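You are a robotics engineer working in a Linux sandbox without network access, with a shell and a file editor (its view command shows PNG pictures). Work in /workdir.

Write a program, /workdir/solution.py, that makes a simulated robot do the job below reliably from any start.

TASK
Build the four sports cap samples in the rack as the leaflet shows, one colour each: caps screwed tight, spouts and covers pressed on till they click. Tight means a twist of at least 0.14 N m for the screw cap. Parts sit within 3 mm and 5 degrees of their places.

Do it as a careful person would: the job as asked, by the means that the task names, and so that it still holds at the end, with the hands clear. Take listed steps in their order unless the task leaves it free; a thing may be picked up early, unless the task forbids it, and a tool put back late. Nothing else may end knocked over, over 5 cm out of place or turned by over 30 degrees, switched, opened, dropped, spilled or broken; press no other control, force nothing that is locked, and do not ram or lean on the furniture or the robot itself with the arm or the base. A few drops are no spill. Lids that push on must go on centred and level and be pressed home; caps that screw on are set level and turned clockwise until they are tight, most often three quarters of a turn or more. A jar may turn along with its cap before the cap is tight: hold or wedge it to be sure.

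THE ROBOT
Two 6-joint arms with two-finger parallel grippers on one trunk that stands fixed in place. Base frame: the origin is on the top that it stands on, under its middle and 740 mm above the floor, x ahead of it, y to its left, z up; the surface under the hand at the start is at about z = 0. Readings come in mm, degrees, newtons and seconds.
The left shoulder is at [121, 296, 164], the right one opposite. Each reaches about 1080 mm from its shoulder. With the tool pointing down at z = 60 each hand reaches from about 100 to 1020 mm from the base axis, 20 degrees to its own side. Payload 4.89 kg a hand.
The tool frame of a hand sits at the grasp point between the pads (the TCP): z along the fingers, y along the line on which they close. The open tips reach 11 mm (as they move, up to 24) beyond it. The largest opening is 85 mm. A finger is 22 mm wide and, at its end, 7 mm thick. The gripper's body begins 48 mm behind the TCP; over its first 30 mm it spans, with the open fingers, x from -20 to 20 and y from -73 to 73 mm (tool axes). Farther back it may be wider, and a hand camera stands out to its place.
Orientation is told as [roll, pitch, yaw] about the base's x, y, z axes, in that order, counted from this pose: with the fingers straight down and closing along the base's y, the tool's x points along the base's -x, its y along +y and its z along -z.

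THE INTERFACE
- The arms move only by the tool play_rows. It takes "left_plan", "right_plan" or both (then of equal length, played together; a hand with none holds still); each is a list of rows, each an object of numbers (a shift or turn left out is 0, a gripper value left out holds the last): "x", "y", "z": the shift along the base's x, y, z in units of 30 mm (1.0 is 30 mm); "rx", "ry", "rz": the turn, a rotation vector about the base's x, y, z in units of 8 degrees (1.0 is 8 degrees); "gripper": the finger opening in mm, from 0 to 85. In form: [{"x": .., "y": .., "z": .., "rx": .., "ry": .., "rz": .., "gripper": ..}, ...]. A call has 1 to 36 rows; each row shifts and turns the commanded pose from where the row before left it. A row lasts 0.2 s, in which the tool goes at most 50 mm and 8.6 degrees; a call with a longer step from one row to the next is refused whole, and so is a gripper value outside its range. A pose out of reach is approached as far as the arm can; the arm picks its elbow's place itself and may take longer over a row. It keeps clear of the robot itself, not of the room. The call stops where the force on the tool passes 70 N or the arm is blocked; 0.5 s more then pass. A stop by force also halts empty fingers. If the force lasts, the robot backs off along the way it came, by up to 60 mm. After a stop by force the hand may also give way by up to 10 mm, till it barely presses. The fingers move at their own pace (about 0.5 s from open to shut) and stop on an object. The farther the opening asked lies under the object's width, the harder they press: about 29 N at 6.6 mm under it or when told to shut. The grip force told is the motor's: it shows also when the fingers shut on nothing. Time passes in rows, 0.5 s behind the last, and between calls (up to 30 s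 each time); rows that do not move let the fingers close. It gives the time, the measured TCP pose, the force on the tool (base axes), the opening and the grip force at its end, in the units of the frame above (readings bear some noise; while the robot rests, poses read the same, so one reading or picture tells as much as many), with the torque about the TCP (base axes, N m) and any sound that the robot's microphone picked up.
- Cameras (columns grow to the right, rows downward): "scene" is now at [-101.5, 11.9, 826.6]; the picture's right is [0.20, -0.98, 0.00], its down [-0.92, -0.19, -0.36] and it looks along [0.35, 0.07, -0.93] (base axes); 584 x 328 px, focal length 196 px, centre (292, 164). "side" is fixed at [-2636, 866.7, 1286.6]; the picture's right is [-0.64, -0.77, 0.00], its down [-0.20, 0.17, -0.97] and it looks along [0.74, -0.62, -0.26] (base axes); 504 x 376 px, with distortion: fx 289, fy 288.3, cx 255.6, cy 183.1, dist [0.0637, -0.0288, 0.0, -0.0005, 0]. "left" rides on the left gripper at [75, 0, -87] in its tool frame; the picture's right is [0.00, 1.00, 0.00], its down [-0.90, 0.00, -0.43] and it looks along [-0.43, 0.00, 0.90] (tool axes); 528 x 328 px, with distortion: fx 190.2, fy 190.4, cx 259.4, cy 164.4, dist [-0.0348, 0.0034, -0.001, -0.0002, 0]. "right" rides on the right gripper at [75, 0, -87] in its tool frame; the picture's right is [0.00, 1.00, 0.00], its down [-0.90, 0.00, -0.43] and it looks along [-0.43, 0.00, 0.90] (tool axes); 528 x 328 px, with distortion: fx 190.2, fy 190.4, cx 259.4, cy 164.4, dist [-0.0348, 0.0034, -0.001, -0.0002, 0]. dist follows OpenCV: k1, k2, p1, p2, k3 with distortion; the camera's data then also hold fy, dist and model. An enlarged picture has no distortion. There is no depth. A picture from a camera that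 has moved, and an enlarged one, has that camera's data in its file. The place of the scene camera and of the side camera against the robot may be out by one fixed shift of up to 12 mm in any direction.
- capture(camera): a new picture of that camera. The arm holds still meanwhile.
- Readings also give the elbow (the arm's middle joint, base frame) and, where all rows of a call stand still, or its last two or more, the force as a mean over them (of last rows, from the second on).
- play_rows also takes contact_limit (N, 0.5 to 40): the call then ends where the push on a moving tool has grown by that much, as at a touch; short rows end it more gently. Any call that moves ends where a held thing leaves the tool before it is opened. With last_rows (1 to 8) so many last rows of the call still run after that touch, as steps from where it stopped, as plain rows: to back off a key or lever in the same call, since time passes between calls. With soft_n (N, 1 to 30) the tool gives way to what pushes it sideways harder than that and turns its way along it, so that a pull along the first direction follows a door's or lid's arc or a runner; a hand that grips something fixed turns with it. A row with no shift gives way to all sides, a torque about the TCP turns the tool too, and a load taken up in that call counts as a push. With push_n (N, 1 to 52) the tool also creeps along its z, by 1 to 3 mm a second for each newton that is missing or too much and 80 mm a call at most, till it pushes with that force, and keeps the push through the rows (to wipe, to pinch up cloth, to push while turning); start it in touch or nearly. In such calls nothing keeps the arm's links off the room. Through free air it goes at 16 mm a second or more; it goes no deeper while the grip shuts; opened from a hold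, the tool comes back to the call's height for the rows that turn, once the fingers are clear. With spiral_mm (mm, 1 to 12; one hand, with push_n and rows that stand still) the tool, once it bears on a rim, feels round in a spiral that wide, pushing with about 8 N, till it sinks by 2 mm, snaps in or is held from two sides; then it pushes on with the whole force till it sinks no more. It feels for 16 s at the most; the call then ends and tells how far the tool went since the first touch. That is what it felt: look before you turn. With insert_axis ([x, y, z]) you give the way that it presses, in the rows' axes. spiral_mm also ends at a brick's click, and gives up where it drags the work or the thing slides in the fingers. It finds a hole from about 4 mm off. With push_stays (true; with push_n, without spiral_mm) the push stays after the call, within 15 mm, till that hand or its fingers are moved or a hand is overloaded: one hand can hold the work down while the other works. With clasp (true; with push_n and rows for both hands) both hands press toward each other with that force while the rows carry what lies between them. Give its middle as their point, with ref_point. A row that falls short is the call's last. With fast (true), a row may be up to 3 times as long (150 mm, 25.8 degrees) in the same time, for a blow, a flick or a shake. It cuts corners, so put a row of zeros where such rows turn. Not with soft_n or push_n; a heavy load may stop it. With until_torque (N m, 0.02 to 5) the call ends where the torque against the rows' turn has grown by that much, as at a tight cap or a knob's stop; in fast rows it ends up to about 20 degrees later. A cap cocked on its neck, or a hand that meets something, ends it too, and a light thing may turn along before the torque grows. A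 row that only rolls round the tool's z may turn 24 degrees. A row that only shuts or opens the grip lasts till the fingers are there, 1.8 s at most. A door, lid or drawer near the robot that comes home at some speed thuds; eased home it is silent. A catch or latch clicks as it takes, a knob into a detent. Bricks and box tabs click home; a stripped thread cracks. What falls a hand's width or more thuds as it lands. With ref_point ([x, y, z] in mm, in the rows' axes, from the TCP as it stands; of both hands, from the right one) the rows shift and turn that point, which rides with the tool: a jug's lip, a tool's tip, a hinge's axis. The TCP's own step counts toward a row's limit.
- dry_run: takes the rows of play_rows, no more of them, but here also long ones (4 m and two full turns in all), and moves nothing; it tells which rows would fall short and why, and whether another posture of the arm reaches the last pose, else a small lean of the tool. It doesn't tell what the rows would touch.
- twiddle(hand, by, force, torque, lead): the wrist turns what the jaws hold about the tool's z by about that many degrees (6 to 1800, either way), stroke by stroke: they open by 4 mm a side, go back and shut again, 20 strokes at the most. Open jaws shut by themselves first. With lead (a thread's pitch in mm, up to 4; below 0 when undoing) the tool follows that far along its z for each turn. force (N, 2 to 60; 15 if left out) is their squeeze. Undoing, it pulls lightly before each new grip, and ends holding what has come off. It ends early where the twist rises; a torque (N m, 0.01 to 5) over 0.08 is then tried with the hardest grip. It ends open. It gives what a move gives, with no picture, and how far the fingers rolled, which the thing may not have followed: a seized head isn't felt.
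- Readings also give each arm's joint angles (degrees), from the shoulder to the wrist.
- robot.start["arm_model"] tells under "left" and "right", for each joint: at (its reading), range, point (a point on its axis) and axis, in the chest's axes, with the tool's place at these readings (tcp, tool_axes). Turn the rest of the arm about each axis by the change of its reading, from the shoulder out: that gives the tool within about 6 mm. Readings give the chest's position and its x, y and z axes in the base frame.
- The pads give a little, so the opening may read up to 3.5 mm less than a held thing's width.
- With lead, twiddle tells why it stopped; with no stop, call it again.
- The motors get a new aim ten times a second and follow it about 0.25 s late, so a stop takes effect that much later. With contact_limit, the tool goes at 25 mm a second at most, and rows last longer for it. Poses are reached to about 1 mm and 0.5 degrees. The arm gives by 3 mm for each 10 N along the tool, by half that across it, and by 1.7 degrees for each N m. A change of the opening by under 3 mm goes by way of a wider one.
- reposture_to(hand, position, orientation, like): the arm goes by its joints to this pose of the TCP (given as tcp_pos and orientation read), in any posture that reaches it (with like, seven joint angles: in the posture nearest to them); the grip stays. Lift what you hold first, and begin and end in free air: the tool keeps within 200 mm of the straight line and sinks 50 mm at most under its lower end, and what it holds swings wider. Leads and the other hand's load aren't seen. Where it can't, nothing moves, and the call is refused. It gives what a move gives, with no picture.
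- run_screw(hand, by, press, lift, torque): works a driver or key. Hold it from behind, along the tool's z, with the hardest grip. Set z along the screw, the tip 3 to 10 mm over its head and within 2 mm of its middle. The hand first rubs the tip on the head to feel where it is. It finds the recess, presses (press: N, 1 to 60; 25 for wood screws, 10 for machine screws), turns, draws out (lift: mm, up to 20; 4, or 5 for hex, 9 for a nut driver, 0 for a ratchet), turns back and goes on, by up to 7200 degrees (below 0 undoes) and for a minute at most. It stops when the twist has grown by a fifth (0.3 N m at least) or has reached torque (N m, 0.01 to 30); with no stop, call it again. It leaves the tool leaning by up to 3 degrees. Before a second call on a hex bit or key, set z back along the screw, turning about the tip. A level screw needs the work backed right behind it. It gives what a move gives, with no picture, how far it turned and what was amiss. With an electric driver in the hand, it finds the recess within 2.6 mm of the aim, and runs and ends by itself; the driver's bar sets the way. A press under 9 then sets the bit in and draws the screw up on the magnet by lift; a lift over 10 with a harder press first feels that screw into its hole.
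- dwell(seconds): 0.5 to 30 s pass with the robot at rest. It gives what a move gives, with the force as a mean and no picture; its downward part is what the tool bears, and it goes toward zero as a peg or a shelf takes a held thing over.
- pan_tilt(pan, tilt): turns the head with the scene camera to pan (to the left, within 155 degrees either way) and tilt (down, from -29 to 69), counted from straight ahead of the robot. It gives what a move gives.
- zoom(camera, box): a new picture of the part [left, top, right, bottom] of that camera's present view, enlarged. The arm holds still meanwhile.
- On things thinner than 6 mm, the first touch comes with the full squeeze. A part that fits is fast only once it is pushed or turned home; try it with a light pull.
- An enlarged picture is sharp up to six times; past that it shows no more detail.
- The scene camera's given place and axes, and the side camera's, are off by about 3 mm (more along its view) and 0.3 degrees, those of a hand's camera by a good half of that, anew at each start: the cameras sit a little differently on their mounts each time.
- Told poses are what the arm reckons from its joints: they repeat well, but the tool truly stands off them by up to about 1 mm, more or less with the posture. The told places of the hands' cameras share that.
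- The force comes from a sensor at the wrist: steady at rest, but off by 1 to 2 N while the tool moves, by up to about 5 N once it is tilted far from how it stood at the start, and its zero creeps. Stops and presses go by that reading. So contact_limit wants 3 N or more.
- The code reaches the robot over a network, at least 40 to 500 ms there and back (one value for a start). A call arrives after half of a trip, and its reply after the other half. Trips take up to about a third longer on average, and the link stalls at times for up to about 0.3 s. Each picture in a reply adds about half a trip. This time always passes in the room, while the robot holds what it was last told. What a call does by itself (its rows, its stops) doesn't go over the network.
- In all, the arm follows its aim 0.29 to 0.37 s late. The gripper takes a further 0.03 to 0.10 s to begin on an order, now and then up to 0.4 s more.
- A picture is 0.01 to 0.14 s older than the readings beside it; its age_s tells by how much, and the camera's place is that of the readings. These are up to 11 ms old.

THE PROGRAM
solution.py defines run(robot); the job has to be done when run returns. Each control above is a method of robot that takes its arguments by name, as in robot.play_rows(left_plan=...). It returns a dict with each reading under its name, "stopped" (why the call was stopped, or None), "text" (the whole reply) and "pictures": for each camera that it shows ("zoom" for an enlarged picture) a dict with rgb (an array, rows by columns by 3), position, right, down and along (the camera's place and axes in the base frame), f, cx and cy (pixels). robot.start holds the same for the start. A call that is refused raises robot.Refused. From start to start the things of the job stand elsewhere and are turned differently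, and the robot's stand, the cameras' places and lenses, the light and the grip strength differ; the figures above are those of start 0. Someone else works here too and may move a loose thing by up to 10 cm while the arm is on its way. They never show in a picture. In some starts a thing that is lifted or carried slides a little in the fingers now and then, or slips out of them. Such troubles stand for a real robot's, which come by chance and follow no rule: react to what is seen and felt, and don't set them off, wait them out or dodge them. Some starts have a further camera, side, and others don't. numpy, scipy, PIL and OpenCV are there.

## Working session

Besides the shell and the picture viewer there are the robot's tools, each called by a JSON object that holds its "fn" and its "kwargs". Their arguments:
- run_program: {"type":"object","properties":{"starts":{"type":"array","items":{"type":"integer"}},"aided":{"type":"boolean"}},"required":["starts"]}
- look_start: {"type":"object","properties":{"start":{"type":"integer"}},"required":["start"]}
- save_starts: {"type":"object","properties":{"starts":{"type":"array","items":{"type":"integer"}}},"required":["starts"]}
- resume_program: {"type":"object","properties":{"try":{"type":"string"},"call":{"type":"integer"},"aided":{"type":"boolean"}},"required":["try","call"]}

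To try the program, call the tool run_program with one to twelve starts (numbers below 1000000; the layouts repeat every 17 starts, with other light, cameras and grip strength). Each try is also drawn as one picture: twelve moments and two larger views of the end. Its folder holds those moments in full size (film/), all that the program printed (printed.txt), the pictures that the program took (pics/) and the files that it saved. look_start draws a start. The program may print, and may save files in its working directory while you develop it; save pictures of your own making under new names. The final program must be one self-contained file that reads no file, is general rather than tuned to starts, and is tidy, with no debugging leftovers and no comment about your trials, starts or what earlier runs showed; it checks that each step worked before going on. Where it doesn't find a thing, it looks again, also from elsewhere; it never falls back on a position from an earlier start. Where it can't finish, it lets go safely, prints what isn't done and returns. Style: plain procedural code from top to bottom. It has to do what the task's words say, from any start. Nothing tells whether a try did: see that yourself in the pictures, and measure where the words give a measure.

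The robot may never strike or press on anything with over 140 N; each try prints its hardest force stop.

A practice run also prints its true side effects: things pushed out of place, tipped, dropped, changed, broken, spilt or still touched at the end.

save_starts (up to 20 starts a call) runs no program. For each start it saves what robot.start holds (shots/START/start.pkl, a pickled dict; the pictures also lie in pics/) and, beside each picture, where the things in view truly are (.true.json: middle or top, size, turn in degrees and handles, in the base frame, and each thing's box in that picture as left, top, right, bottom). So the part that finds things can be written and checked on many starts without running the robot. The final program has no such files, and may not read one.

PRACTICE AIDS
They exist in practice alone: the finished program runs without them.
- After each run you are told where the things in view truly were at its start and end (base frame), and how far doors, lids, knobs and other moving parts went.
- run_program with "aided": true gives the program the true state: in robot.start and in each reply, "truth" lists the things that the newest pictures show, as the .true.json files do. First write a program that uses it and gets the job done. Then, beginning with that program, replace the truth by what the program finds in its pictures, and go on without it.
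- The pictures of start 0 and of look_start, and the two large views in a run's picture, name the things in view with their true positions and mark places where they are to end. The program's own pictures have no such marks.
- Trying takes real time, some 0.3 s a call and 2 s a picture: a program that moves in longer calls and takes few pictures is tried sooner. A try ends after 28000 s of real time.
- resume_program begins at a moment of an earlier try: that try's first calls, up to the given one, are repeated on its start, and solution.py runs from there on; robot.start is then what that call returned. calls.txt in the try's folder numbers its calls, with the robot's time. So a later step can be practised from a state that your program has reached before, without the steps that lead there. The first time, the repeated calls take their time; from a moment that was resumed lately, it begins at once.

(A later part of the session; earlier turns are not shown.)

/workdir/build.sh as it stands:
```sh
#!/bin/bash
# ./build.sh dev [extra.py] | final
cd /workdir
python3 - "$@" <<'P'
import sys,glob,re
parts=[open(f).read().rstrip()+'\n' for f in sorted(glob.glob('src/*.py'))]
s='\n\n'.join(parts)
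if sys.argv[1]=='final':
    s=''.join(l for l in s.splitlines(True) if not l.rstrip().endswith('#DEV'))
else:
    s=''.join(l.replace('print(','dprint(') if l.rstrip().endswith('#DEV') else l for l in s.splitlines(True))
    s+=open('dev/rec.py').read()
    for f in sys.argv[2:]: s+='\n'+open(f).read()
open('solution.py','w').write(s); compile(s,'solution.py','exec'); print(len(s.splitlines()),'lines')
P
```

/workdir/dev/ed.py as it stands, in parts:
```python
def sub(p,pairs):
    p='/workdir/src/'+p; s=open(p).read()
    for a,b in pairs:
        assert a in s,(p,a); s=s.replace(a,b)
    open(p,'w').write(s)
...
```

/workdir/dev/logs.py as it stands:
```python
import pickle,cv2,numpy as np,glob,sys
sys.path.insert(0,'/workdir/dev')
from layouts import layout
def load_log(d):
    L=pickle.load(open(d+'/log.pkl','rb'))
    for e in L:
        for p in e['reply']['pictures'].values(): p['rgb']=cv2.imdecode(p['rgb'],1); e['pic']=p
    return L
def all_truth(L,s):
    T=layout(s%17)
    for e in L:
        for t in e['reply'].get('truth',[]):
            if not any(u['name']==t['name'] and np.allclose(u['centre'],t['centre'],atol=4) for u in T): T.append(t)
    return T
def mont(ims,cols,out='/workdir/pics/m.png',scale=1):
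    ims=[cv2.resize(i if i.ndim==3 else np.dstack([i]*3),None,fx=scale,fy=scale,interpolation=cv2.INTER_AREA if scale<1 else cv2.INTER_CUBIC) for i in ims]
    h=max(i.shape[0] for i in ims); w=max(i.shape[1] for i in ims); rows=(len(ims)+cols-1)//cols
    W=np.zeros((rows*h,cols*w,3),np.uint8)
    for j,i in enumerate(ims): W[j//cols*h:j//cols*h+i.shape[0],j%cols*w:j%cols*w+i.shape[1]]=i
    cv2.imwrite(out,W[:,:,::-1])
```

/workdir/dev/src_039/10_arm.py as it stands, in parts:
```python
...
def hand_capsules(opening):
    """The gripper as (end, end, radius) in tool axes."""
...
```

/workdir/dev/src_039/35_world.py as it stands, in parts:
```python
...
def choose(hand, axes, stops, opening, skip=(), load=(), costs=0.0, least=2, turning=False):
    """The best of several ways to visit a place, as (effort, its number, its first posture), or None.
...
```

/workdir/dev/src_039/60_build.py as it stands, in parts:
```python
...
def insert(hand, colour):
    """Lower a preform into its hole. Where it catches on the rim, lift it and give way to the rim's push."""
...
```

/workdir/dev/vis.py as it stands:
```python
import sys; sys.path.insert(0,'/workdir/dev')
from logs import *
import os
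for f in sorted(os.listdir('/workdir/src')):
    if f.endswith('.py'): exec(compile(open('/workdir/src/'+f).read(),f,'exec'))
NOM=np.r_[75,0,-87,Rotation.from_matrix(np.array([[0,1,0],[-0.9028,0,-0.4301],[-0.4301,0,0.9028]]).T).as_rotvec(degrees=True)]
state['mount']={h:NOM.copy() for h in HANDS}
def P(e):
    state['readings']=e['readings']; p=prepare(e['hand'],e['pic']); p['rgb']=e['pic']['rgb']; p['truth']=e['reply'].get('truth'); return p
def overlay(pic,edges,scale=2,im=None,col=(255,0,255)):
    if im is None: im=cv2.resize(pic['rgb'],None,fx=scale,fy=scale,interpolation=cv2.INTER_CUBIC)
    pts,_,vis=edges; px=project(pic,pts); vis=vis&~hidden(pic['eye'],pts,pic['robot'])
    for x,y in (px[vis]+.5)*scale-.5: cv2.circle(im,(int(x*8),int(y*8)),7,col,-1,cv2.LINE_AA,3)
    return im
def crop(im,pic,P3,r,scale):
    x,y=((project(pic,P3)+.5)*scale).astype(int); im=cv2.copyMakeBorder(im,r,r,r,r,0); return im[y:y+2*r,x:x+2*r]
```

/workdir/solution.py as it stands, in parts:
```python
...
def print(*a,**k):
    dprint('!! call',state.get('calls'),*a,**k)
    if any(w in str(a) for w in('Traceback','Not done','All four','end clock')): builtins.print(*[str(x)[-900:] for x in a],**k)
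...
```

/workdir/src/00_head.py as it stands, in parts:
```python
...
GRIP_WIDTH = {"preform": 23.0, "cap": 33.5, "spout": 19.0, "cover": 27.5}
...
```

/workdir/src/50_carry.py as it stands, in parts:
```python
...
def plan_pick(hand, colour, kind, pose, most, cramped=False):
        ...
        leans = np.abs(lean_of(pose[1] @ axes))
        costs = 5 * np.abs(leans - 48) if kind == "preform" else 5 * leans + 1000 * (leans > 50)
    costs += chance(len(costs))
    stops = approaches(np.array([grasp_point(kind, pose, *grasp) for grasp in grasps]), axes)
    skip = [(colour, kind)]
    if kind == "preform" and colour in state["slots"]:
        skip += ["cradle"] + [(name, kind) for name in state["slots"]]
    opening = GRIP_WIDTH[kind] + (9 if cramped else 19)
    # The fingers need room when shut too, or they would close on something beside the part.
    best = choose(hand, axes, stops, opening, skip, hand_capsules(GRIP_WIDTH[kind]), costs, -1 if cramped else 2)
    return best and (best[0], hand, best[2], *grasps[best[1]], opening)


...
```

```bash
cd /workdir && export OMP_NUM_THREADS=1 OPENBLAS_NUM_THREADS=1 && python3 - <<'P'
import sys; sys.path.insert(0,'dev')
from ed import *
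sub('50_carry.py',[("""    # The fingers need room when shut too, or they would close on something beside the part.
    best = choose(hand, axes, stops, opening, skip, hand_capsules(GRIP_WIDTH[kind]), costs, -1 if cramped else 2)
""","""    # Round a preform the fingers need room when shut too, or they would close on the cradle's teeth.
    shut = hand_capsules(GRIP_WIDTH[kind]) if kind == "preform" else ()
    best = choose(hand, axes, stops, opening, skip, shut, costs, -1 if cramped else 2)
""")])
P
./build.sh dev && time python3 dev/t_plans.py /tmp/p1.pkl /tmp/p0.pkl
```

```text
1970 lines
285 same 273
s/043_start0 64 ('red', 'preform') roomy 0 -> cramped 9
/043_start12 156 ('grey', 'preform') direct 0 -> cramped 0
/043_start15 69 ('blue', 'preform') roomy 0 -> cramped -9
/043_start15 200 ('blue', 'preform') roomy 0 -> cramped -9
s/043_start4 65 ('blue', 'preform') direct 0 -> roomy 0
s/043_start4 187 ('grey', 'preform') direct 0 -> roomy 0
s/043_start6 196 ('grey', 'preform') direct 0 -> cramped 0
real	0m25.040s
user	0m39.906s
sys	0m7.780s
```

```bash
cd /workdir && cat src/60_build.py
```

```text
# ---------------------------------------------------------------- building the samples

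def mounting_foot(colour, kind):
    """Where the fingers bring a part's foot. They leave a preform a little high, to miss the rack."""
    return hole_of(colour, SEAT[kind] + 12 * (kind == "preform"))


def plan_mount(hand, colour, kind, hold):
    yaws, skip = state["rack"][2] + np.arange(0, 360, 10), [colour, "rack"] if kind == "preform" else [colour]
    return plan_place(hand, kind, hold, mounting_foot(colour, kind), lean_of(hold[1]), yaws, skip, kind == "cap")


def plan_step(colour, kind, pose):
    """The best grasp with which the same hand can also mount the part, or None."""
    ways = []
    for hand in HANDS:
        grasp = plan_pick(hand, colour, kind, pose, 72 if kind == "preform" else 2)
        if grasp:
            axes = grasp[3]
            place = plan_mount(hand, colour, kind, ((pose[0] - grasp_point(kind, pose, axes)) @ axes, pose[1] @ axes))
            if place:
                ways.append((grasp[0] + place[0], *grasp[1:]))
    return min(ways, key=lambda way: way[0], default=None)


def bring_to(hand, colour, axis, height):
    """From above, bring the held part's foot to this height on the sample's axis."""
    tcp, axes = tool_for(hole_of(colour, PIVOT) + (height - PIVOT) * axis, axis, aim_of(hand)[1])
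    must(slide(hand, [tcp[0], tcp[1], aim_of(hand)[0][2]], axes))
    must(slide(hand, tcp + 8 * axis))
    settle_at(hand, tcp, axes)


def sink(hand, axis, height, force):
    """Lower the held part's foot along the axis to this height, or till it meets this force. Gives its height."""
    stop = slide(hand, aim_of(hand)[0] + (height - held_pose()[0][2]) * axis, step=1.2, rest=1, contact_limit=force)
    print('  foot', held_pose()[0][2].round(1), (stop or '')[:8], reading(hand, 'ft_force'), state["sounds"], end='')  #DEV
    if not is_holding(hand, state["held"]["kind"]):
        raise Trouble("it slipped out of the fingers")
    return held_pose()[0][2]


def insert(hand, colour):
    """Lower a preform into its hole. Where it catches on the rim, lift it and give way to the rim's push."""
    heights, radii = np.array(PROFILE["preform"][:5]).T
    free = reading(hand, "ft_force")
    for _ in range(7):
        before = pose_of(hand)[0]
        depth = RACK_SIZE[2] - sink(hand, UP, mounting_foot(colour, "preform")[2], 12)
        if not 1.5 < depth < 14:
            break
        push = (pose_of(hand)[0] - before + 0.15 * (reading(hand, "ft_force") - free)) * [1, 1, 0]
        aside = (HOLE_RADIUS - np.interp(depth, heights, radii)) * unit(push)
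        must(slide(hand, aim_of(hand)[0] + 2 * UP + aside, rest=1))
    if depth < 10:
        raise Trouble("it did not enter the hole")


def stand_upright(hand, colour, height):
    """Bring the sample, held by its uppermost part, to the middle of its hole, with no load on it."""
    must(slide(hand, *tool_for(hole_of(colour, height), UP, aim_of(hand)[1]), step=3, rest=1))


def press_on(hand, colour, kind, axis):
    """Press a spout or a cover on till it clicks."""
    state["sounds"] = ""
    height = sink(hand, axis, SEAT[kind] - 5, 16)
    if "snap" not in state["sounds"] and height < SEAT[kind] + 5:
        height = sink(hand, axis, SEAT[kind] - 9, 25)
    if "snap" not in state["sounds"] and height > SEAT[kind] + 0.7:
        raise Trouble("it did not click")
    stand_upright(hand, colour, height + 0.5)


def plan_stroke(hand, colour, lean):
    """The axis to which the sample is tipped, and the angles from and to which the hand can turn the cap there."""
    pivot, now, turns, ways = hole_of(colour, PIVOT), joints_of(hand), np.arange(-345, 346, 5), []

    def room_at(axis, opening):
        joints = inverse(hand, *tool_for(pivot + (SEAT["cap"] - PIVOT) * axis, axis, aim_of(hand)[1]))
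        joints = now + (joints - now + 180) % 360 - 180 + np.outer(turns, [0, 0, 0, 0, 0, CLOCKWISE[hand]])
        return clearance(hand, joints, opening, scene_for(hand, 0, [colour]))

    runs = ndimage.label((room_at(UP, GRIP_WIDTH["cap"] + 9) > 1) | (turns == 0))[0]
    for side in (-1, 1):
        axis = rot(side * heading(state["rack"][2] + 90), lean) @ UP
        room = room_at(axis, GRIP_WIDTH["cap"])
        for span in ndimage.find_objects(ndimage.label((runs == runs[turns == 0]) & (room > 1))[0]):
            first, last = turns[span][[0, -1]]
            first = 0 if first <= 0 <= last - 120 else first
            worth = last - first + 6 * min(room[span].min(), 10) + 12 * (side != state["side"]) + 150 * (first == 0)
            ways.append((worth, side, axis, first, last))
    if not ways:
        raise Trouble("there is no room to turn it")
    _, state["side"], axis, first, last = max(ways, key=lambda way: way[0])
    return axis, first, last


def expect_part(hand, colour, kind):
    """Count a part as held where the open fingers would take it from above."""
    foot = np.array([0, 0, finger_reach(GRIP_WIDTH[kind]) + 3])
    state["held"] = {"hand": hand, "colour": colour, "kind": kind, "foot": foot, "axis": -UP, "tries": 0}


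def close_on(hand, kind):
    set_grip(hand, 0)
    if not is_holding(hand, kind):
        let_go(hand, kind)
        raise Trouble("the fingers did not get it")


def regrip(hand, colour, height, angle):
    """Let go of the cap, roll the wrist clockwise by this angle and take the cap again."""
    set_grip(hand, GRIP_WIDTH["cap"] + 9)
    expect_part(hand, colour, "cap")
    tcp, axes = tool_for(hole_of(colour, height), UP, aim_of(hand)[1])
    poses = [(tcp, rot(UP, -turn) @ axes) for turn in np.linspace(0, angle, int(abs(angle) / 20) + 2)]
    must(follow(hand, line(aim_of(hand), tcp, axes) + poses + poses[-1:]))
    close_on(hand, "cap")


def turn_cap(hand, colour, height, axis, angle):
    """Turn the cap with the sample tipped hard against its hole, so that the preform cannot spin along.

    Gives whether the twist rose to the limit, and the angle turned.
    """
    pivot = hole_of(colour, PIVOT)
    axes = tool_for(pivot, axis, aim_of(hand)[1])[1]

    def pose(turn):
        pressed = height - min(PITCH * turn / 360, max(height - SEAT["cap"], 0)) - 2.4
        return tool_for(pivot + (pressed - PIVOT) * axis, axis, rot(axis, -turn) @ axes)

    must(slide(hand, *pose(0), step=2.5, rest=1))
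    start = joints_of(hand)[5]
    print('\n  wedge', reading(hand, 'ft_force'), angle, 'j6', start, end=' ')  #DEV
    stop = follow(hand, [pose(turn) for turn in np.arange(0, angle + 1, 6)], until_torque=TIGHT)
    turned = abs(joints_of(hand)[5] - start)
    print('->', reading(hand, 'ft_force'), round(turned), 'h', round(height, 1), round(PIVOT + np.linalg.norm(held_pose()[0] - pivot), 1), (stop or '')[30:45], end='')  #DEV
    stand_upright(hand, colour, max(height - PITCH * turned / 360, SEAT["cap"]))
    return "torque" in (stop or ""), turned


def screw_on(hand, colour, height):
    """Turn the cap stroke by stroke, till it is right down and has twice in a row resisted the full twist."""
    resisted, total = 0, 0
    while total < 2400:
        axis, first, last = plan_stroke(hand, colour, np.interp(total, (700, 1600), (6, 8)))
        if first:
            regrip(hand, colour, height, first)
        risen, turned = turn_cap(hand, colour, height, axis, last - first)
        turned = max(turned, 60 if risen else 25)
        total, height = total + turned, max(height - PITCH * turned / 360, SEAT["cap"])
        resisted = resisted + 1 if risen and height < SEAT["cap"] + 1 else 0
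        if resisted == 2:
            return
    raise Trouble("it did not get tight")


def fasten(hand, colour, kind, axis):
    """Put the held part home from just over its seat, let go and see that it is there."""
    if kind == "preform":
        insert(hand, colour)
    elif kind == "cap":
        height = sink(hand, axis, SEAT[kind] - 2, 9)
        if height > SEAT[kind] + 8:
            raise Trouble("it did not go over the neck")
        try:
            screw_on(hand, colour, max(height, SEAT[kind]))
        except Trouble:
            if state["held"]:
                let_go(hand, kind)
            raise
    else:
        press_on(hand, colour, kind, axis)
    let_go(hand, kind)
    seen = see_sample(hand, colour, kind)
    if not seen or abs(seen[1] - SEAT[kind]) > 2.5 or (kind == KINDS[-1] and seen[0][2] < np.cos(np.radians(1.6))):
        raise Trouble("it is not seen upright on its seat")
    state["built"].append((colour, kind))


def mount(hand, colour, kind):
    """Hover over the sample, measure the held part, the rack and the sample, and put the part on."""
    held = state["held"]
    held["tries"] += 1
    if kind == "preform":
        well_held = resting_tilt(held["axis"], 72)[1] == 1
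    else:
        well_held = resting_tilt(held["axis"], 8)[1] == 1 and abs(held["foot"][0]) < 4
    plan = well_held and held["tries"] < 3 and plan_mount(hand, colour, kind, (held["foot"], held["axis"]))
    if not plan:
        set_down(hand)
        return
    go_to(hand, plan[1])
    foot, axis = held_pose()
    picture = look(hand, [foot, foot + length_of(kind) * axis, hole_of(colour, RACK_SIZE[2])], 24)
    if kind != "preform" and check_held(picture) > 2.5:
        set_down(hand)
        raise Trouble("it had slid in the fingers")
    check_rack(picture)
    if kind == "preform":
        axis, top = UP, RACK_SIZE[2] + 2
    else:
        below = KINDS[KINDS.index(kind) - 1]
        seen = fit_sample(picture, colour, below)
        if not seen:
            raise Trouble("the sample is not to be seen")
        axis, top = seen[0], SEAT[below] + length_of(below)
    bring_to(hand, colour, axis, top + 3)
    fasten(hand, colour, kind, axis)


def retake(colour, kind):
    """If a part is on its sample but not known to be fast, take it there and fasten it. Gives whether it is there."""
    hand = view_with_any_hand(hole_of(colour, 0), 185, 120)
    if hand and hand not in state["calibrated"]:
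        calibrate(hand)
        return retake(colour, kind)
    seen = hand and see_sample(hand, colour, kind)
    if seen and kind == "preform":
        state["built"].append((colour, kind))
    elif seen:
        expect_part(hand, colour, kind)
        plan = plan_mount(hand, colour, kind, (state["held"]["foot"], -UP))
        if not plan:
            raise Trouble("there is no room to take it again")
        set_grip(hand, GRIP_WIDTH[kind] + 14)
        go_to(hand, plan[1])
        bring_to(hand, colour, *seen)
        close_on(hand, kind)
        fasten(hand, colour, kind, seen[0])
    return bool(seen)


def plan_any_pick(colour, kind, pose, cramped):
    plans = [plan_pick(hand, colour, kind, pose, 140, cramped) for hand in HANDS]
    return min(filter(None, plans), key=lambda plan: plan[0], default=None)


def fetch(colour, kind):
    """Take a part so that it can be mounted, or else move it or turn it over so that this will be possible."""
    pose = state["loose"][colour, kind]
    direct = plan_step(colour, kind, pose)
    roomy = direct or plan_any_pick(colour, kind, pose, False)
    way = roomy or plan_any_pick(colour, kind, pose, True)
    if way and way[1] not in state["calibrated"]:
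        calibrate(way[1])
    stuck = not way or (not roomy and state["troubles"] > 1 and state["random"].uniform() < 0.5)
    if stuck and nudge(colour, kind):
        state["troubles"] += 1
    elif way:
        cradled = colour in state["slots"]
        height = middle_of(kind, pick(colour, kind, *way[1:]))[2]
        # The height of a preform that lay on something is not known well enough to mount it at once.
        if not direct or (kind == "preform" and not cradled and abs(height - LYING[kind][0][0]) > 2.5):
            set_down(way[1])
    else:
        state["last_seen"] = middle_of(kind, state["loose"].pop((colour, kind)))
        raise Trouble("no hand can reach it")


def search(colour, kind):
    """Look for a part where it was last, then at one patch of the bench after another, and check each find closely."""
    near = state["last_seen"] * [1, 1, 0]
    if np.linalg.norm(near - hole_of(colour, 0)) < 60 and retake(colour, kind):
        return
    patches = sorted((np.array([x, y, 0.0]) for x in (110, 300, 490, 680) for y in range(-440, 441, 220)),
                     key=lambda patch: np.linalg.norm(patch - near))
    for i, point in enumerate([near, near] + patches):
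        if i == 10:
            for name in KINDS[1:]:
                state["loose"].pop((colour, name), None)
            survey()
        if (colour, kind) not in state["loose"]:
            hand = view_with_any_hand(point, 300, 150 * (i == 1) + 100 * (state["troubles"] - 1) * (i == 0))
            note_parts([look(hand, point, 170)] if hand else [])
        if (colour, kind) in state["loose"]:
            hand = view_with_any_hand(middle_of(kind, state["loose"][colour, kind]), 185, 0)
            if not hand or locate(hand, colour, kind):
                return
    state["troubles"] += 7
    raise Trouble("it is not to be found")


def recover():
    """After a trouble: note whether the part is still held, and bring both hands up."""
    state["aim"].clear()
    held = state["held"]
    if held and not is_holding(held["hand"], held["kind"]):
        state["last_seen"], state["held"] = held_pose()[0], None
    for hand in HANDS:
        raise_hand(hand)


def attempt(name, step, *arguments):
    """Do one step. Gives whether it went without trouble."""
    try:
        if state["troubled"]:
            recover()
        step(*arguments)
        state["troubled"] = False
    except Trouble as trouble:
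        print()  #DEV
        print(f"{name}: {trouble}")
        state["troubled"] = True
        state["troubles"] += 1
    return not state["troubled"]


def next_step(colour, kind):
    """Do what the present state asks for to bring this part nearer to its seat."""
    held = state["held"]
    if "rack" not in state["boxes"] or state["floor"] > TRAVEL_FLOOR:
        survey()
    elif held and (held["colour"], held["kind"]) != (colour, kind):
        set_down(held["hand"])
    elif held:
        mount(held["hand"], colour, kind)
    elif (colour, kind) in state["loose"]:
        fetch(colour, kind)
    else:
        search(colour, kind)


def lateness(colour, kind):
    """Within a step the easy parts go first, but the inner preforms before the outer ones, which would be in
    their way, and a sample that would hem in a shoulder goes last."""
    way = (colour, kind) in state["loose"] and plan_step(colour, kind, state["loose"][colour, kind])
    outer = kind == "preform" and abs(state["holes"][colour]) == max(HOLES)
    return (way[0] if way else 1000) + 2000 * outer + 2000 * any(hems_in(hand, colour) for hand in HANDS)


def build(colour, kind):
    """Get one part onto its sample. After any trouble, go on from what is seen and felt."""
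    print('\n==', colour, kind, state["readings"]["clock"], end='')  #DEV
    state["note"] = colour, kind  #DEV
    for _ in range(56):
        if (colour, kind) in state["built"] or state["troubles"] > 22:
            break
        attempt(f"{colour} {kind}", next_step, colour, kind)
    state["troubles"] = 0


def build_all():
    """Follow the leaflet: all preforms, then all caps, then all spouts, then all covers."""
    colours = list(COLOURS)
    for kind in KINDS:
        waiting = [colour for colour in colours if (colour, kind) not in state["built"]]
        while waiting:
            colour = min(waiting, key=lambda name: lateness(name, kind))
            waiting.remove(colour)
            build(colour, kind)
        colours = [colour for colour in colours if (colour, kind) in state["built"]]


def begin():
    for hand in HANDS:
        must(slide(hand, np.r_[pose_of(hand)[0][:2], 380], step=45))
    survey()


def finish():
    """Put down what is still held and take both arms away."""
    if state["held"]:
        set_down(state["held"]["hand"])
    for hand in HANDS:
        if not is_parked(hand):
            travel(hand, parking(hand))


def run(robot):
    state.update(robot=robot, readings=robot.start, aim={}, sounds="", floor=280, mount={}, calibrated=set(),
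                 boxes={}, loose={}, slots={}, built=[], held=None, side=1, last_seen=BENCH[0], troubled=False,
                 troubles=0, random=np.random.default_rng(1))
    for hand in HANDS:
        (tcp, axes), lens = pose_of(hand), robot.start["pictures"][hand]
        turn = Rotation.from_matrix(axes.T @ np.array([lens["right"], lens["down"], lens["along"]]).T)
        state["mount"][hand] = np.r_[(lens["position"] - tcp) @ axes, turn.as_rotvec(degrees=True)]

    if any(attempt("survey", begin) for _ in range(3)):
        print('missing', missing_parts(), end='')  #DEV
        build_all()
    any(attempt("clearing the hands", finish) for _ in range(3))

    left_over = [f"{colour} {kind}" for colour in COLOURS for kind in KINDS if (colour, kind) not in state["built"]]
    print()  #DEV
    print("Not done: " + ", ".join(left_over) if left_over else "All four samples are built.")
```

```bash
cd /workdir && export OMP_NUM_THREADS=1 OPENBLAS_NUM_THREADS=1 && (timeout 280 python3 dev/mockrun.py 0 | tail -8) ; (timeout 250 python3 dev/t_find.py "x['scale']>0" | head -14); echo ---; head -14 /tmp/after.txt
```

```text
All four samples are built.
start 0 clock 763 calls 339 cpu 12 L L L L L 342 312 12 L 336 318 12 L 156 156 156 156 30 12 L 48 126 126 126 126 102 12 L L L L L R R R
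---
('cap', False, np.False_) 45/48 t 1.4 margin [-0.17 -0.04  0.26] score [1.11 1.28 1.55] err [4.9 4.1 9.1] false 3
('cap', False, np.True_) 48/48 t 0.4 margin [0.23 0.26 0.38] score [1.41 1.52 1.59] err [1.5 1.5 0.5] false 0
('cap', True, np.False_) 1/1 t 0.8 margin [0.6 0.6 0.6] score [1.78 1.78 1.78] err [2.1 2.4 0. ] false 1
('cap', True, np.True_) 72/73 t 0.4 margin [0.43 0.56 0.68] score [1.52 1.75 1.84] err [2.8 2.9 0. ] false 0
('cover', False, np.False_) 11/12 t 0.5 margin [0.05 0.09 0.29] score [1.42 1.44 1.63] err [1.9 1.2 0.4] false 0
('cover', False, np.True_) 15/15 t 0.3 margin [0.37 0.45 0.6 ] score [1.53 1.69 1.78] err [1.  0.4 0.4] false 0
('cover', True, np.True_) 43/43 t 0.3 margin [0.47 0.51 0.66] score [1.68 1.71 1.84] err [1.2 0.7 0. ] false 1
('preform', False, np.False_) 91/108 t 2.1 margin [-0.02  0.04  0.25] score [1.12 1.44 1.58] err [4.1 4.9 9.4] false 23
('preform', False, np.True_) 58/62 t 1.4 margin [0.02 0.09 0.36] score [1.19 1.41 1.53] err [2.7 3.8 4.2] false 2
('spout', False, np.False_) 3/5 t 0.3 margin [0.05 0.07 0.14] score [1.48 1.51 1.64] err [0.9 0.7 0.3] false 0
('spout', False, np.True_) 10/10 t 0.3 margin [0.21 0.22 0.3 ] score [1.49 1.49 1.54] err [0.8 0.7 0.3] false 0
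('spout', True, np.False_) 1/1 t 0.6 margin [0.49 0.49 0.49] score [1.89 1.89 1.89] err [1.4 1.8 0. ] false 0
('spout', True, np.True_) 60/60 t 0.3 margin [0.37 0.53 0.71] score [1.6  1.79 1.89] err [1.6 1.  0. ] false 0
149 0 red preform z54 t88 sc0.8 | preform 89 z48 s1.60 | preform 89 z42 s1.62
```

```bash
cd /workdir && cat src/30_picture.py src/40_find.py
```

```text
# ---------------------------------------------------------------- pictures and edge fitting

def camera_at(tcp, axes, mount):
    """Place and axes (right, down, along) of a hand camera; mount holds its place and turn in tool axes."""
    return tcp + axes @ mount[:3], axes @ Rotation.from_rotvec(mount[3:], degrees=True).as_matrix()


def prepare(hand, reply):
    """A picture with its camera, a colour label for each pixel and the image gradients."""
    rgb = np.asarray(reply["rgb"], np.float32)
    picture = {"hand": hand, "tool": pose_of(hand), "f": reply["f"], "size": np.array(rgb.shape[1::-1]),
               "centre": np.array([reply["cx"], reply["cy"]]) - 0.5}
    picture["eye"], picture["axes"] = camera_at(*picture["tool"], state["mount"][hand])
    robot = MAST + [part for h in HANDS for part in arm_capsules(h, joints_of(h), opening_of(h))]
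    centres, radii, _ = beads(robot)
    apart = np.linalg.norm(centres - picture["eye"], axis=1) > radii + 22
    picture["robot"] = centres[apart], radii[apart]

    smooth = cv2.GaussianBlur(rgb, (0, 0), 0.9)
    logs = np.log(smooth + 12)
    chroma = logs[..., [0, 2]] - logs[..., [1]]
    greenish = (np.abs(chroma.sum(2) + 0.33) < 0.18) & (np.abs(chroma[..., 0] - chroma[..., 1]) < 0.45)
    chroma -= np.median(chroma[greenish], axis=0) if greenish.mean() > 0.02 else (-0.15, -0.14)
    shades = np.array(list(SHADES.values()), np.float32)
    picture["label"] = ((chroma[:, :, None] - shades) ** 2).sum(3).argmin(2)
    picture["light"], picture["tint"] = smooth.mean(2), np.linalg.norm(chroma, axis=2)
    picture["cool"] = np.log(cv2.GaussianBlur(rgb, (0, 0), 2) + 1) @ COOLNESS

    scale = cv2.blur(picture["light"], (9, 9))[..., None] + 40
    gx, gy = (cv2.Sobel(smooth, cv2.CV_32F, *way) / 8 / scale for way in ((1, 0), (0, 1)))
    picture["slopes"] = np.dstack([(gx * gx).sum(2), 2 * (gx * gy).sum(2), (gy * gy).sum(2)])
    return picture


def project(picture, points):
    seen = (np.asarray(points, float) - picture["eye"]) @ picture["axes"]
    return picture["centre"] + picture["f"] * seen[..., :2] / np.maximum(seen[..., 2:], 1.0)


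def at_height(picture, pixels, z):
    flat = (np.asarray(pixels, float) - picture["centre"]) / picture["f"]
    rays = flat @ picture["axes"][:, :2].T + picture["axes"][:, 2]
    return picture["eye"] + rays * (z - picture["eye"][2]) / rays[..., 2:]


def in_frame(picture, pixels, border=2):
    return ((pixels > border) & (pixels < picture["size"] - 1 - border)).all(-1)


def sample(image, pixels):
    """The image's values at the pixels nearest to these places."""
    index = np.clip(np.rint(pixels), 0, np.array(image.shape[1::-1]) - 1).astype(int)
    return image[index[..., 1], index[..., 0]]


def hidden(eye, points, spheres):
    """Which points lie behind one of the spheres (centres, radii), seen from the eye."""
    rays = (points - eye).astype(np.float32)
    reach = np.linalg.norm(rays, axis=1, keepdims=True)
    centres = (spheres[0] - eye).astype(np.float32)
    along = (rays / reach) @ centres.T
    nearest = np.clip(along, 0, reach)
    return ((centres ** 2).sum(1) - nearest * (2 * along - nearest) < spheres[1] ** 2).any(1)


def frame_of(axis, toward):
    first = np.cross(np.cross(axis, toward), axis)
    first = unit(first if np.linalg.norm(first) > 1e-6 else np.cross(axis, [0.6, 0.8, 0.1]))
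    return first, np.cross(axis, first)


def circle(centre, first, second, radius, count):
    """Points on a circle and its direction at each of them."""
    angles = np.linspace(0, 2 * np.pi, count, endpoint=False)[:, None]
    return (centre + radius * (np.cos(angles) * first + np.sin(angles) * second),
            np.cos(angles) * second - np.sin(angles) * first)


def stroke(a, b, count):
    return a + (b - a) * (np.arange(count)[:, None] + 0.5) / count, np.tile(unit(b - a), (count, 1))


def is_inside(kind, foot, axis, points, shrink=0.0):
    heights, radii = np.array(PROFILE[kind], float).T
    height = (points - foot) @ axis
    radius = np.linalg.norm(points - foot - height[..., None] * axis, axis=-1)
    limit = np.interp(height, heights + 1e-3 * np.arange(len(heights)), radii, left=0, right=0)
    return (radius < limit - shrink) & (height < heights[-1] - shrink) & (height > shrink)


def part_edges(kind, foot, axis, eye):
    """A part's rims and side contours as points, directions and whether the part leaves them in sight."""
    first, second = frame_of(axis, eye - foot)
    pieces = [circle(foot + height * axis, first, second, radius, int(16 + 2.5 * radius))
              for height, radius in RIMS[kind]]
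    real = [np.ones(len(points), bool) for points, _ in pieces]
    away, above = (eye - foot) @ first, (eye - foot) @ axis
    for (h0, r0), (h1, r1) in zip(PROFILE[kind], PROFILE[kind][1:]):
        for side in (-1, 1) if h1 > h0 else ():
            cosine = (r0 + (above - h0) * (r1 - r0) / (h1 - h0)) / max(away, 1e-3)
            turn = side * np.arccos(np.clip(cosine, -1, 1))
            out = np.cos(turn) * first + np.sin(turn) * second
            count = int(np.ceil(np.hypot(h1 - h0, r1 - r0) / 1.7))
            pieces.append(stroke(foot + h0 * axis + r0 * out, foot + h1 * axis + r1 * out, count))
            real.append(np.full(count, abs(cosine) < 0.97))
    points, directions = (np.concatenate(column) for column in zip(*pieces))
    rays = points[:, None] + unit(eye - points)[:, None] * (1.2 * 1.4 ** np.arange(13))[:, None]
    return points, directions, np.concatenate(real) & ~is_inside(kind, foot, axis, rays, 0.1).any(1)


def on_rack(rack, x, y=0.0, z=0.0):
    """A point given in the rack's own axes; rack is (x, y, yaw)."""
    return np.array([rack[0], rack[1], z]) + x * heading(rack[2]) + y * heading(rack[2] + 90)


def joined(pieces):
    points, directions = (np.concatenate(column) for column in zip(*pieces))
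    return points, directions, np.ones(len(points), bool)


def rectangle(place, x, y, size):
    corners = [on_rack(place, x + size[0] * a / 2, y + size[1] * b / 2, size[2])
               for a, b in ((-1, -1), (1, -1), (1, 1), (-1, 1), (-1, -1))]
    return [stroke(a, b, int(3 + size[i % 2] / 5)) for i, (a, b) in enumerate(zip(corners, corners[1:]))]


def outline_edges(place, size):
    return joined(rectangle(place, 0, 0, size))


def rack_edges(rack):
    """The outline of the rack's top, its holes and its tags."""
    pieces = rectangle(rack, 0, 0, RACK_SIZE)
    for x in HOLES:
        pieces += rectangle(rack, x, TAG_SIDE, TAG_SIZE)
        middle = on_rack(rack, x, 0, RACK_SIZE[2])
        pieces.append(circle(middle, heading(rack[2]), heading(rack[2] + 90), HOLE_RADIUS, 28))
    return joined(pieces)


def edge_strength(picture, pixels, normals):
    """How strongly the picture changes across edges with these normals."""
    weights = np.stack([normals[:, 0] ** 2, normals[:, 0] * normals[:, 1], normals[:, 1] ** 2], 1)
    grid = pixels.astype(np.float32)
    slopes = cv2.remap(picture["slopes"], grid[..., 0], grid[..., 1], cv2.INTER_LINEAR)
    return np.sqrt(np.maximum((slopes * weights).sum(2), 0))


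def linearise(model, values, spread):
    """For each picture: the model's visible edge pixels, their normals and how they move with each value."""
    views = model(values)
    moved = [model(values + 0.01 * step) for step in np.diag(spread)]
    for i, (picture, points, directions, visible) in enumerate(views):
        pixels = project(picture, points)
        visible = visible & in_frame(picture, pixels, 4) & ~hidden(picture["eye"], points, picture["robot"])
        if visible.any():
            along = unit(project(picture, points + 0.1 * directions) - pixels)
            shifts = np.stack([project(*view[i][:2]) - pixels for view in moved], 1) / 0.01
            yield picture, pixels[visible], along[visible] @ [[0, 1], [-1, 0]], shifts[visible]


def fit_edges(model, guess, spread, search=0):
    """Fit values so that the model's edges lie on those in the pictures.

    model(values) gives (picture, points, directions, visible) for each picture. The first `search` values
    are looked for all over their spread. Gives the values and the share of the edge points that were met.
    """
    guess, spread = np.array(guess, float), np.array(spread, float)
    values = guess.copy()
    if search:
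        steps = np.linspace(-1, 1, {1: 61, 2: 45}.get(search, 17))
        trials = np.stack(np.meshgrid(*[steps] * search), -1).reshape(-1, search)
        votes = np.zeros(len(trials))
        for picture, pixels, normals, shifts in linearise(model, values, spread):
            strength = edge_strength(picture, pixels + np.einsum("tv,pvx->tpx", trials, shifts[:, :search]), normals)
            votes += (strength / (strength + 0.03)).sum(1)
        values[:search] += trials[np.argmax(votes)] * spread[:search]
    met = 0.0
    for window in (4.0, 3.0, 2.0, 1.5, 1.5):
        offsets = np.linspace(-window - 1, window + 1, int(8 * window + 9))
        rows, errors, weights = [], [], []
        for picture, pixels, normals, shifts in linearise(model, values, spread):
            strength = edge_strength(picture, pixels + offsets[:, None, None] * normals, normals)
            strength = ndimage.gaussian_filter1d(strength, 1.6, axis=0, mode="nearest")
            peaks = (strength[1:-1] >= strength[:-2]) & (strength[1:-1] > strength[2:])
            best = 1 + np.argmax(peaks * strength[1:-1] * np.exp(-0.5 * (offsets[1:-1, None] / window) ** 2), 0)
            before, peak, after = (strength[best + k, np.arange(len(best))] for k in (-1, 0, 1))
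            errors.append(offsets[best] + 0.125 * (after - before) / np.maximum(2 * peak - before - after, 1e-6))
            weights.append(peaks.any(0) * np.clip(peak / 0.012 - 0.5, 0, 1))
            rows.append(np.einsum("pvx,px->pv", shifts, normals))
        if sum(map(len, rows)) < 12:
            return guess, 0.0
        rows, errors, weights = np.concatenate(rows), np.concatenate(errors), np.concatenate(weights)
        step = np.zeros(len(values))
        for width in (1.5 * window, window, 0.7 * window):
            trust = weights * np.maximum(1 - ((errors - rows @ step) / width) ** 2, 0) ** 2
            step = np.linalg.solve((rows.T * trust) @ rows + np.eye(len(values)),
                                   (rows.T * trust) @ errors + (guess - values) / spread)
        values += step * spread
        met = float(np.mean(weights * (np.abs(errors - rows @ step) < 0.9)))
    return values, met
# ---------------------------------------------------------------- finding things

def bench_points(picture, z):
    """Where the rays of every fourth pixel meet this height."""
    return at_height(picture, np.stack(np.meshgrid(*[np.arange(1.5, side, 4) for side in picture["size"]]), -1), z)


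def full_size(picture, mask):
    return cv2.resize(mask.astype(np.float32), tuple(map(int, picture["size"]))) > 0.5


def covered(picture, boxes=(), capsules=()):
    """The pixels that show the robot, one of these things or what lies beyond the bench."""
    points = bench_points(picture, 0.0)
    shape, points = points.shape[:2], points.reshape(-1, 3)
    known = hidden(picture["eye"], points, behind(picture, capsules)["robot"])
    known |= ((points - picture["eye"]) @ picture["axes"][:, 2] < 0) | (box_gap(points, BENCH) > 0)
    for centre, axes, half in boxes:
        start, rays = (picture["eye"] - centre) @ axes, (points - picture["eye"]) @ axes + 1e-9
        ends = (np.array([-half - 2, half + 2])[:, None] - start) / rays
        known |= np.maximum(ends.min(0).max(1), 0) < np.minimum(ends.max(0).min(1), 1)
    return full_size(picture, known.reshape(shape))


def label_at(picture, labels, points):
    pixels = project(picture, points)
    return np.where(in_frame(picture, pixels, 0), sample(labels, pixels), -1)


def match_patches(pictures, sought, z, patches, count):
    """The places (x, y, yaw) at which a pattern best fits the bench, seen from above at height z.

    Patches are (x, y, half length, half width, weight), with a weight above 0 for a thing, below 0 for bare bench.
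    """
    low, high = BENCH[0] - BENCH[2], BENCH[0] + BENCH[2]
    xs, ys = np.arange(low[0], high[0], 4.0), np.arange(low[1], high[1], 4.0)
    cells = np.stack(np.meshgrid(xs, ys, [z], indexing="ij"), -1)[:, :, 0]
    boxes = [box for name, box in state["boxes"].items() if name != sought]
    labels = np.array([label_at(view, np.where(covered(view, boxes, sample_capsules()), -1, view["label"]), cells)
                       for view in pictures])
    evidence = np.where((labels == 0).any(0), -1, (labels > 0).any(0)).astype(np.float32)
    reach = int(max(np.hypot(abs(p[0]) + p[2], abs(p[1]) + p[3]) for p in patches) / 4) + 1
    offsets = 4.0 * np.stack(np.meshgrid(*[np.arange(-reach, reach + 1)] * 2, indexing="ij"), -1)
    found = []
    for yaw in range(0, 360, 3):
        local = offsets @ rot(UP, yaw)[:2, :2]
        masks = [(np.abs(local - patch[:2]) <= patch[2:4]).all(2) for patch in patches]
        kernel = sum(patch[4] * mask / mask.sum() for patch, mask in zip(patches, masks))
        score = cv2.filter2D(evidence, -1, kernel.astype(np.float32), borderType=cv2.BORDER_CONSTANT)
        i, j = np.unravel_index(np.argmax(score), score.shape)
        found.append((float(score[i, j]), np.array([xs[i], ys[j], yaw])))
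    places = []
    for score, place in sorted(found, key=lambda entry: -entry[0]):
        if score > 0.55 * sum(abs(patch[4]) for patch in patches) and len(places) < count and all(
                np.hypot(*(place - old)[:2]) > 40 or abs((place[2] - old[2] + 180) % 360 - 180) > 30 for old in places):
            places.append(place)
    return places


def island(length, width):
    """The pattern of a block with bare bench around it."""
    x, y = length / 2, width / 2
    return [(0, 0, x, y, 1)] + [patch for side in (-1, 1) for patch in
                                ((0, side * (y + 8), x, 7, -0.3), (side * (x + 8), 0, 7, y, -0.2))]


def find_leaflet(pictures):
    """The leaflet is known by its lower edge, from which it leans back."""
    half = LEAFLET_SIZE[1] / 2
    pattern = [(30, 0, 30, half, 1), (-12, 0, 12, half, -0.5)] + [
        (10, side * (half + 16), 14, 14, -0.3) for side in (-1, 1)]
    for place in match_patches(pictures, "leaflet", 0.0, pattern, 1):
        axes = rot(UP, place[2]) @ rot([0, 1, 0], LEAFLET_LEAN)
        state["boxes"]["leaflet"] = np.r_[place[:2], 0] + axes @ (LEAFLET_SIZE * [0.45, 0, 0.5]), axes, LEAFLET_SIZE / 2


def fit_rack(pictures, guess, spread):
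    return fit_edges(lambda rack: [(picture, *rack_edges(rack)) for picture in pictures], guess, spread, 3)


def set_rack(rack):
    state["rack"] = rack
    state["boxes"]["rack"] = box_at(rack, RACK_SIZE)


def colour_at(pictures, points):
    """The label that most of these points have, or None."""
    labels = np.concatenate([label_at(picture, picture["label"], points)[
        ~hidden(picture["eye"], points, picture["robot"])] for picture in pictures])
    return tuple(SHADES)[np.bincount(labels[labels >= 0]).argmax()] if (labels >= 0).sum() > 3 else None


def find_rack(pictures):
    """Find the rack, and from its tags the hole of each colour."""
    fits = [fit_rack(pictures, place, (14, 14, 4))
            for place in match_patches(pictures, "rack", RACK_SIZE[2], island(*RACK_SIZE[:2]), 6)]
    for rack, met in sorted(fits, key=lambda fit: -fit[1]):
        tags = [colour_at(pictures, stroke(on_rack(rack, x - 15, TAG_SIDE, RACK_SIZE[2]),
                                           on_rack(rack, x + 15, TAG_SIDE, RACK_SIZE[2]), 9)[0]) for x in HOLES]
        if met > 0.3 and set(tags) == set(COLOURS):
            state["holes"] = dict(zip(tags, HOLES))
            set_rack(rack)
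            return


def slot_pose(cradle, x):
    """Foot and axis of a preform in the cradle."""
    return on_rack(cradle, x, -length_of("preform") / 2, CRADLE_HEIGHT), heading(cradle[2] + 90)


def preform_colour(pictures, foot, axis):
    """The colour across a lying preform's body; a highlight may run along any one line of it."""
    body, across = stroke(foot + 15 * axis, foot + 65 * axis, 9)[0], np.cross(UP, axis)
    return colour_at(pictures, np.concatenate([body + side * across for side in (-7, -3.5, 0, 3.5, 7)]))


def fit_cradle(pictures, guess, slots, spread):
    def model(cradle):
        return [(picture, *edges) for picture in pictures for edges in
                [outline_edges(cradle, CRADLE_SIZE)] +
                [part_edges("preform", *slot_pose(cradle, x), picture["eye"]) for x in slots]]
    return fit_edges(model, guess, spread, 3)


def find_cradle(pictures):
    """Find the cradle and, the first time, the colour of the preform in each of its slots."""
    known = "cradle" in state["boxes"]
    slots = list(state["slots"].values()) if known else SLOTS
    fits = [fit_cradle(pictures, place, slots, (12, 12, 5))
            for place in match_patches(pictures, "cradle", 8.0, island(*CRADLE_SIZE[:2]), 4)]
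    for cradle, met in sorted(fits, key=lambda fit: -fit[1]):
        found = {}
        # An empty slot looks grey too, so of two slots with one colour that with the clearer outline counts.
        for x in () if known else sorted(slots, key=lambda x: fit_cradle(pictures, cradle, [x], (1, 1, 0.5))[1]):
            colour = preform_colour(pictures, *slot_pose(cradle, x))
            if colour in COLOURS:
                found[colour] = x
        if met > 0.2 and (known or len(found) > 2):
            state["slots"].update(found)
            set_cradle(cradle)
            return


def set_cradle(cradle):
    state["cradle"] = cradle
    state["boxes"]["cradle"] = box_at(cradle, CRADLE_SIZE)
    for colour, x in state["slots"].items():
        state["loose"][colour, "preform"] = slot_pose(cradle, x)


def evidence_for(picture, colour):
    """+1 where a loose part of this colour may show, -1 where none does, and 0 where one may be hidden."""
    own, light, boxes = picture["label"] == tuple(SHADES).index(colour), picture["light"], state["boxes"]
    own &= picture["tint"] > 0.5 * ndimage.maximum_filter(picture["tint"] * own, 5) * (colour != "grey")
    cradled = part_capsules("preform", *state["loose"][colour, "preform"]) if colour in state["slots"] else []
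    drawings = [(centre - 40 * axes[:, 0], axes, half - (45, 25, 15)) for name, (centre, axes, half) in boxes.items()
                if name == "leaflet"]
    unknown = covered(picture, drawings, sample_capsules() + cradled)
    if "rack" in boxes:
        x, y, _ = np.moveaxis((bench_points(picture, RACK_SIZE[2]) - boxes["rack"][0]) @ boxes["rack"][1], 2, 0)
        marks = np.abs(x - state["holes"][colour]) < TAG_SIZE[0] / 2 + 3
        marks &= np.abs(y - TAG_SIDE) < TAG_SIZE[1] / 2 + 3
        top = full_size(picture, (np.abs(x) < RACK_SIZE[0] / 2 - 2) & (np.abs(y) < RACK_SIZE[1] / 2 - 2))
        sides = covered(picture, [boxes["rack"]]) & ~top
        if colour == "grey":
            marks |= np.min([np.hypot(x - hole, y) for hole in HOLES], 0) < HOLE_RADIUS + 2
        unknown |= full_size(picture, marks) | (sides & (~own | (colour == "grey")))
    # The white rack, cradle and leaflet have the shade of the grey parts, but are paler.
    pale = np.zeros_like(own)
    for name, box in boxes.items() if colour == "grey" else ():
        region = covered(picture, [box]) & ~unknown
        if (region & own).any():
            surface = region & (light > 0.72 * np.percentile(light[region & own], 70))
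            if name == "cradle":
                surface = region & (picture["cool"] < np.median(picture["cool"][surface & own]) + 0.019)
            pale |= surface
    # Highlights and hollows belong to the part, but a broad pale patch or one of another bright colour does not.
    foreign = ndimage.binary_opening(pale, iterations=3) | (~own & (picture["label"] > 1))
    own = ndimage.binary_fill_holes(own & ~unknown & ~pale) & ~foreign
    return np.float32(np.where(own, 1, np.where(unknown | (light < 0.35 * np.median(light)), 0, -1)) * ~unknown)


def resting_poses(kind, picture, pixel):
    """The ways in which a part seen at this pixel can rest: the height of its middle and the rise of its axis."""
    poses = LYING[kind] + [(length_of(kind) / 2, rise) for rise in (90, -90) if kind != "preform"]
    near = {name: box_gap(at_height(picture, pixel, 2 * box[2][2] + 12), box) for name, box in state["boxes"].items()}
    on_cradle = kind == "preform" and near.get("cradle", 99) < 12.5
    ways = [(z, rise, False) for z, rise in poses if not on_cradle]
    if near.get("rack", 99) < 20:
        ways += [(z + RACK_SIZE[2], rise, True) for z, rise in poses]
    if kind == "preform" and min(near.get("rack", 99), near.get("cradle", 99)) < 45:
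        ways += [(z, rise, True) for z, rise in ((16, 0), (24, 0), (38, 0), (22, 10), (31, 20), (31, -18))]
    elif near.get("cradle", 99) < 15:
        ways += [(z + 7, rise, True) for z, rise in poses]
    return ways


def silhouette(picture, kind, foot, axis, corner, size):
    """A mask of the part as it would show in a square of the picture."""
    mask = np.zeros((size, size), np.uint8)
    heights, radii = np.array(OUTLINE[kind], float).T[:, :, None, None]
    rings = project(picture, foot + heights * axis + radii * circle(0, *frame_of(axis, UP), 1, 20)[0]) - corner
    for pair in zip(rings, rings[1:]):
        cv2.fillConvexPoly(mask, cv2.convexHull(np.rint(16 * np.concatenate(pair)).astype(np.int32)), 1, cv2.LINE_8, 4)
    return mask


def match_outline(picture, evidence, core, kind, z, axis):
    """Shift a part's outline over a core of its colour. Gives how well it fits at best, up to 1, and its foot."""
    low, high = (np.array([span.start for span in core[::-1]]), np.array([span.stop for span in core[::-1]]))
    middle = (low + high) // 2
    centre = at_height(picture, middle, z)
    scale = picture["f"] / ((centre - picture["eye"]) @ picture["axes"][:, 2])
    half = min(int(scale * (0.55 * np.hypot(length_of(kind), 2 * radius_of(kind)) + 4)), BORDER - 1)
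    inside = silhouette(picture, kind, centre - axis * length_of(kind) / 2, axis, middle - half, 2 * half + 1)
    ring = cv2.dilate(inside, cv2.getStructuringElement(cv2.MORPH_ELLIPSE, (9, 9))) - inside
    pattern = np.float32(inside / inside.sum() - ring / max(ring.sum(), 1)) / 2
    window = evidence[low[1] - half:high[1] + half, low[0] - half:high[0] + half]
    _, score, _, place = cv2.minMaxLoc(cv2.matchTemplate(window, pattern, cv2.TM_CCORR))
    return score, at_height(picture, low + place, z) - axis * length_of(kind) / 2


def fit_part(picture, kind, foot, axis, spread=(2.5, 2.5, 6), raised=False):
    """Shift and turn a resting part onto its edges. Gives its foot and axis, and the share of edges met.

    A raised part lies on or against something, so its height and its slope are fitted too.
    """
    middle, spread = middle_of(kind, (foot, axis)), tuple(spread) + (6, 6) * raised
    sight = (middle - picture["eye"]) / (middle - picture["eye"])[2]

    def pose(values):
        x, y, turn, z, slope = np.r_[values, 0, 0][:5]
        turned = rot(UP, turn) @ rot(frame_of(axis, UP)[1], slope) @ axis
        return middle + [x, y, 0] + z * sight - turned * length_of(kind) / 2, turned

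    values, met = fit_edges(lambda values: [(picture, *part_edges(kind, *pose(values), picture["eye"]))],
                            np.zeros(len(spread)), spread, 2)
    return *pose(values), met


def top_is_wrong(picture, kind, foot, axis):
    """A standing spout or cover has to be closed on top when upright, and hollow when upside down."""
    if kind not in ("spout", "cover") or abs(axis[2]) < 0.9:
        return False
    top = foot + length_of(kind) * axis * (axis[2] > 0)
    inner, rim = (sample(picture["light"], project(picture, circle(top, heading(0), heading(90), radius, 24)[0]))
                  for radius in (4.8, min(radius_of(kind) - 0.7, 7.6 if kind == "spout" else 99)))
    return (np.median(inner) < 0.6 * np.percentile(rim, 80)) != (axis[2] < 0)


def guesses_in(picture, colour, kinds):
    """All that the patches of this colour in a picture may be, as (score, kind, foot, axis)."""
    def scale_of(view, pixels):
        return view["f"] / ((at_height(view, pixels, 15.0) - view["eye"]) @ view["axes"][:, 2])

    shrink = np.clip(1.2 / scale_of(picture, picture["size"] / 2), 0.2, 1.5)
    evidence = cv2.resize(evidence_for(picture, colour), None, fx=shrink, fy=shrink, interpolation=cv2.INTER_AREA)
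    evidence = np.pad(evidence, BORDER)
    small = {**picture, "f": picture["f"] * shrink, "centre": (picture["centre"] + 0.5) * shrink - 0.5 + BORDER}
    scale = scale_of(small, np.moveaxis(np.indices(evidence.shape)[::-1], 0, 2))
    cores = ndimage.distance_transform_edt(evidence > 0) > 5 * np.abs(scale)
    for core in ndimage.find_objects(ndimage.label(cores)[0]):
        pixel, matches = [(span.start + span.stop) / 2 for span in core[::-1]], []
        for kind in kinds:
            found = []
            if kind == "preform" and max(scale[core].shape) < 20 * scale[core].mean():
                continue
            for z, rise, raised in resting_poses(kind, small, pixel):
                yaws = [0] if abs(rise) == 90 else range(0, 360, 5 if kind == "preform" else 12)
                axes = [np.cos(np.radians(rise)) * heading(yaw) + np.sin(np.radians(rise)) * UP for yaw in yaws]
                ring = [(*match_outline(small, evidence, core, kind, z, axis), axis, kind, raised) for axis in axes]
                found += [match for i, match in enumerate(ring)
                          if match[0] >= max(ring[i - 1][0], ring[(i + 1) % len(ring)][0])]
            matches += sorted(found, key=lambda match: -match[0])[:6]
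        least = max([0.45] + [match[0] - 0.2 for match in matches])
        for score, foot, axis, kind, raised in matches:
            likely = 0.1 * (axis[2] > 0.99) - 0.08 * raised
            if score + max(likely, 0) > least:
                foot, axis, met = fit_part(picture, kind, foot, axis, raised=raised)
                yield score + met + likely - 0.35 * top_is_wrong(picture, kind, foot, axis), kind, foot, axis


def find_parts(pictures, colour, least=1.1):
    """The loose parts of one colour that the pictures show, as {kind: (foot, axis)}."""
    held = state["held"] and state["held"]["colour"] == colour and state["held"]["kind"]
    kinds = [kind for kind in KINDS[colour in state["slots"]:] if (colour, kind) not in state["built"] and kind != held]
    guesses, found = [guess for picture in pictures for guess in guesses_in(picture, colour, kinds)], {}
    for score, kind, foot, axis in sorted(guesses, key=lambda guess: -guess[0]):
        taken = [capsule for name, pose in found.items() for capsule in part_capsules(name, *pose)]
        apart = not taken or capsule_gaps(middle_of(kind, (foot, axis)), taken).min() > 3
        if score > least and kind not in found and apart:
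            found[kind] = foot, axis
    return found
```

```bash
cd /workdir && ./build.sh final && grep -c "#DEV" solution.py; awk 'length>120' solution.py | wc -l; python3 -m pyflakes solution.py 2>&1 | head; cp solution.py dev/final_044.py; rm -rf dev/src_044; cp -r src dev/src_044; pgrep -af python | head; python3 -c "print([ (n,n%17) for n in range(612,636)])"
```

```text
1923 lines
0
0
python3.13: No module named pyflakes
[(612, 0), (613, 1), (614, 2), (615, 3), (616, 4), (617, 5), (618, 6), (619, 7), (620, 8), (621, 9), (622, 10), (623, 11), (624, 12), (625, 13), (626, 14), (627, 15), (628, 16), (629, 0), (630, 1), (631, 2), (632, 3), (633, 4), (634, 5), (635, 6)]
```

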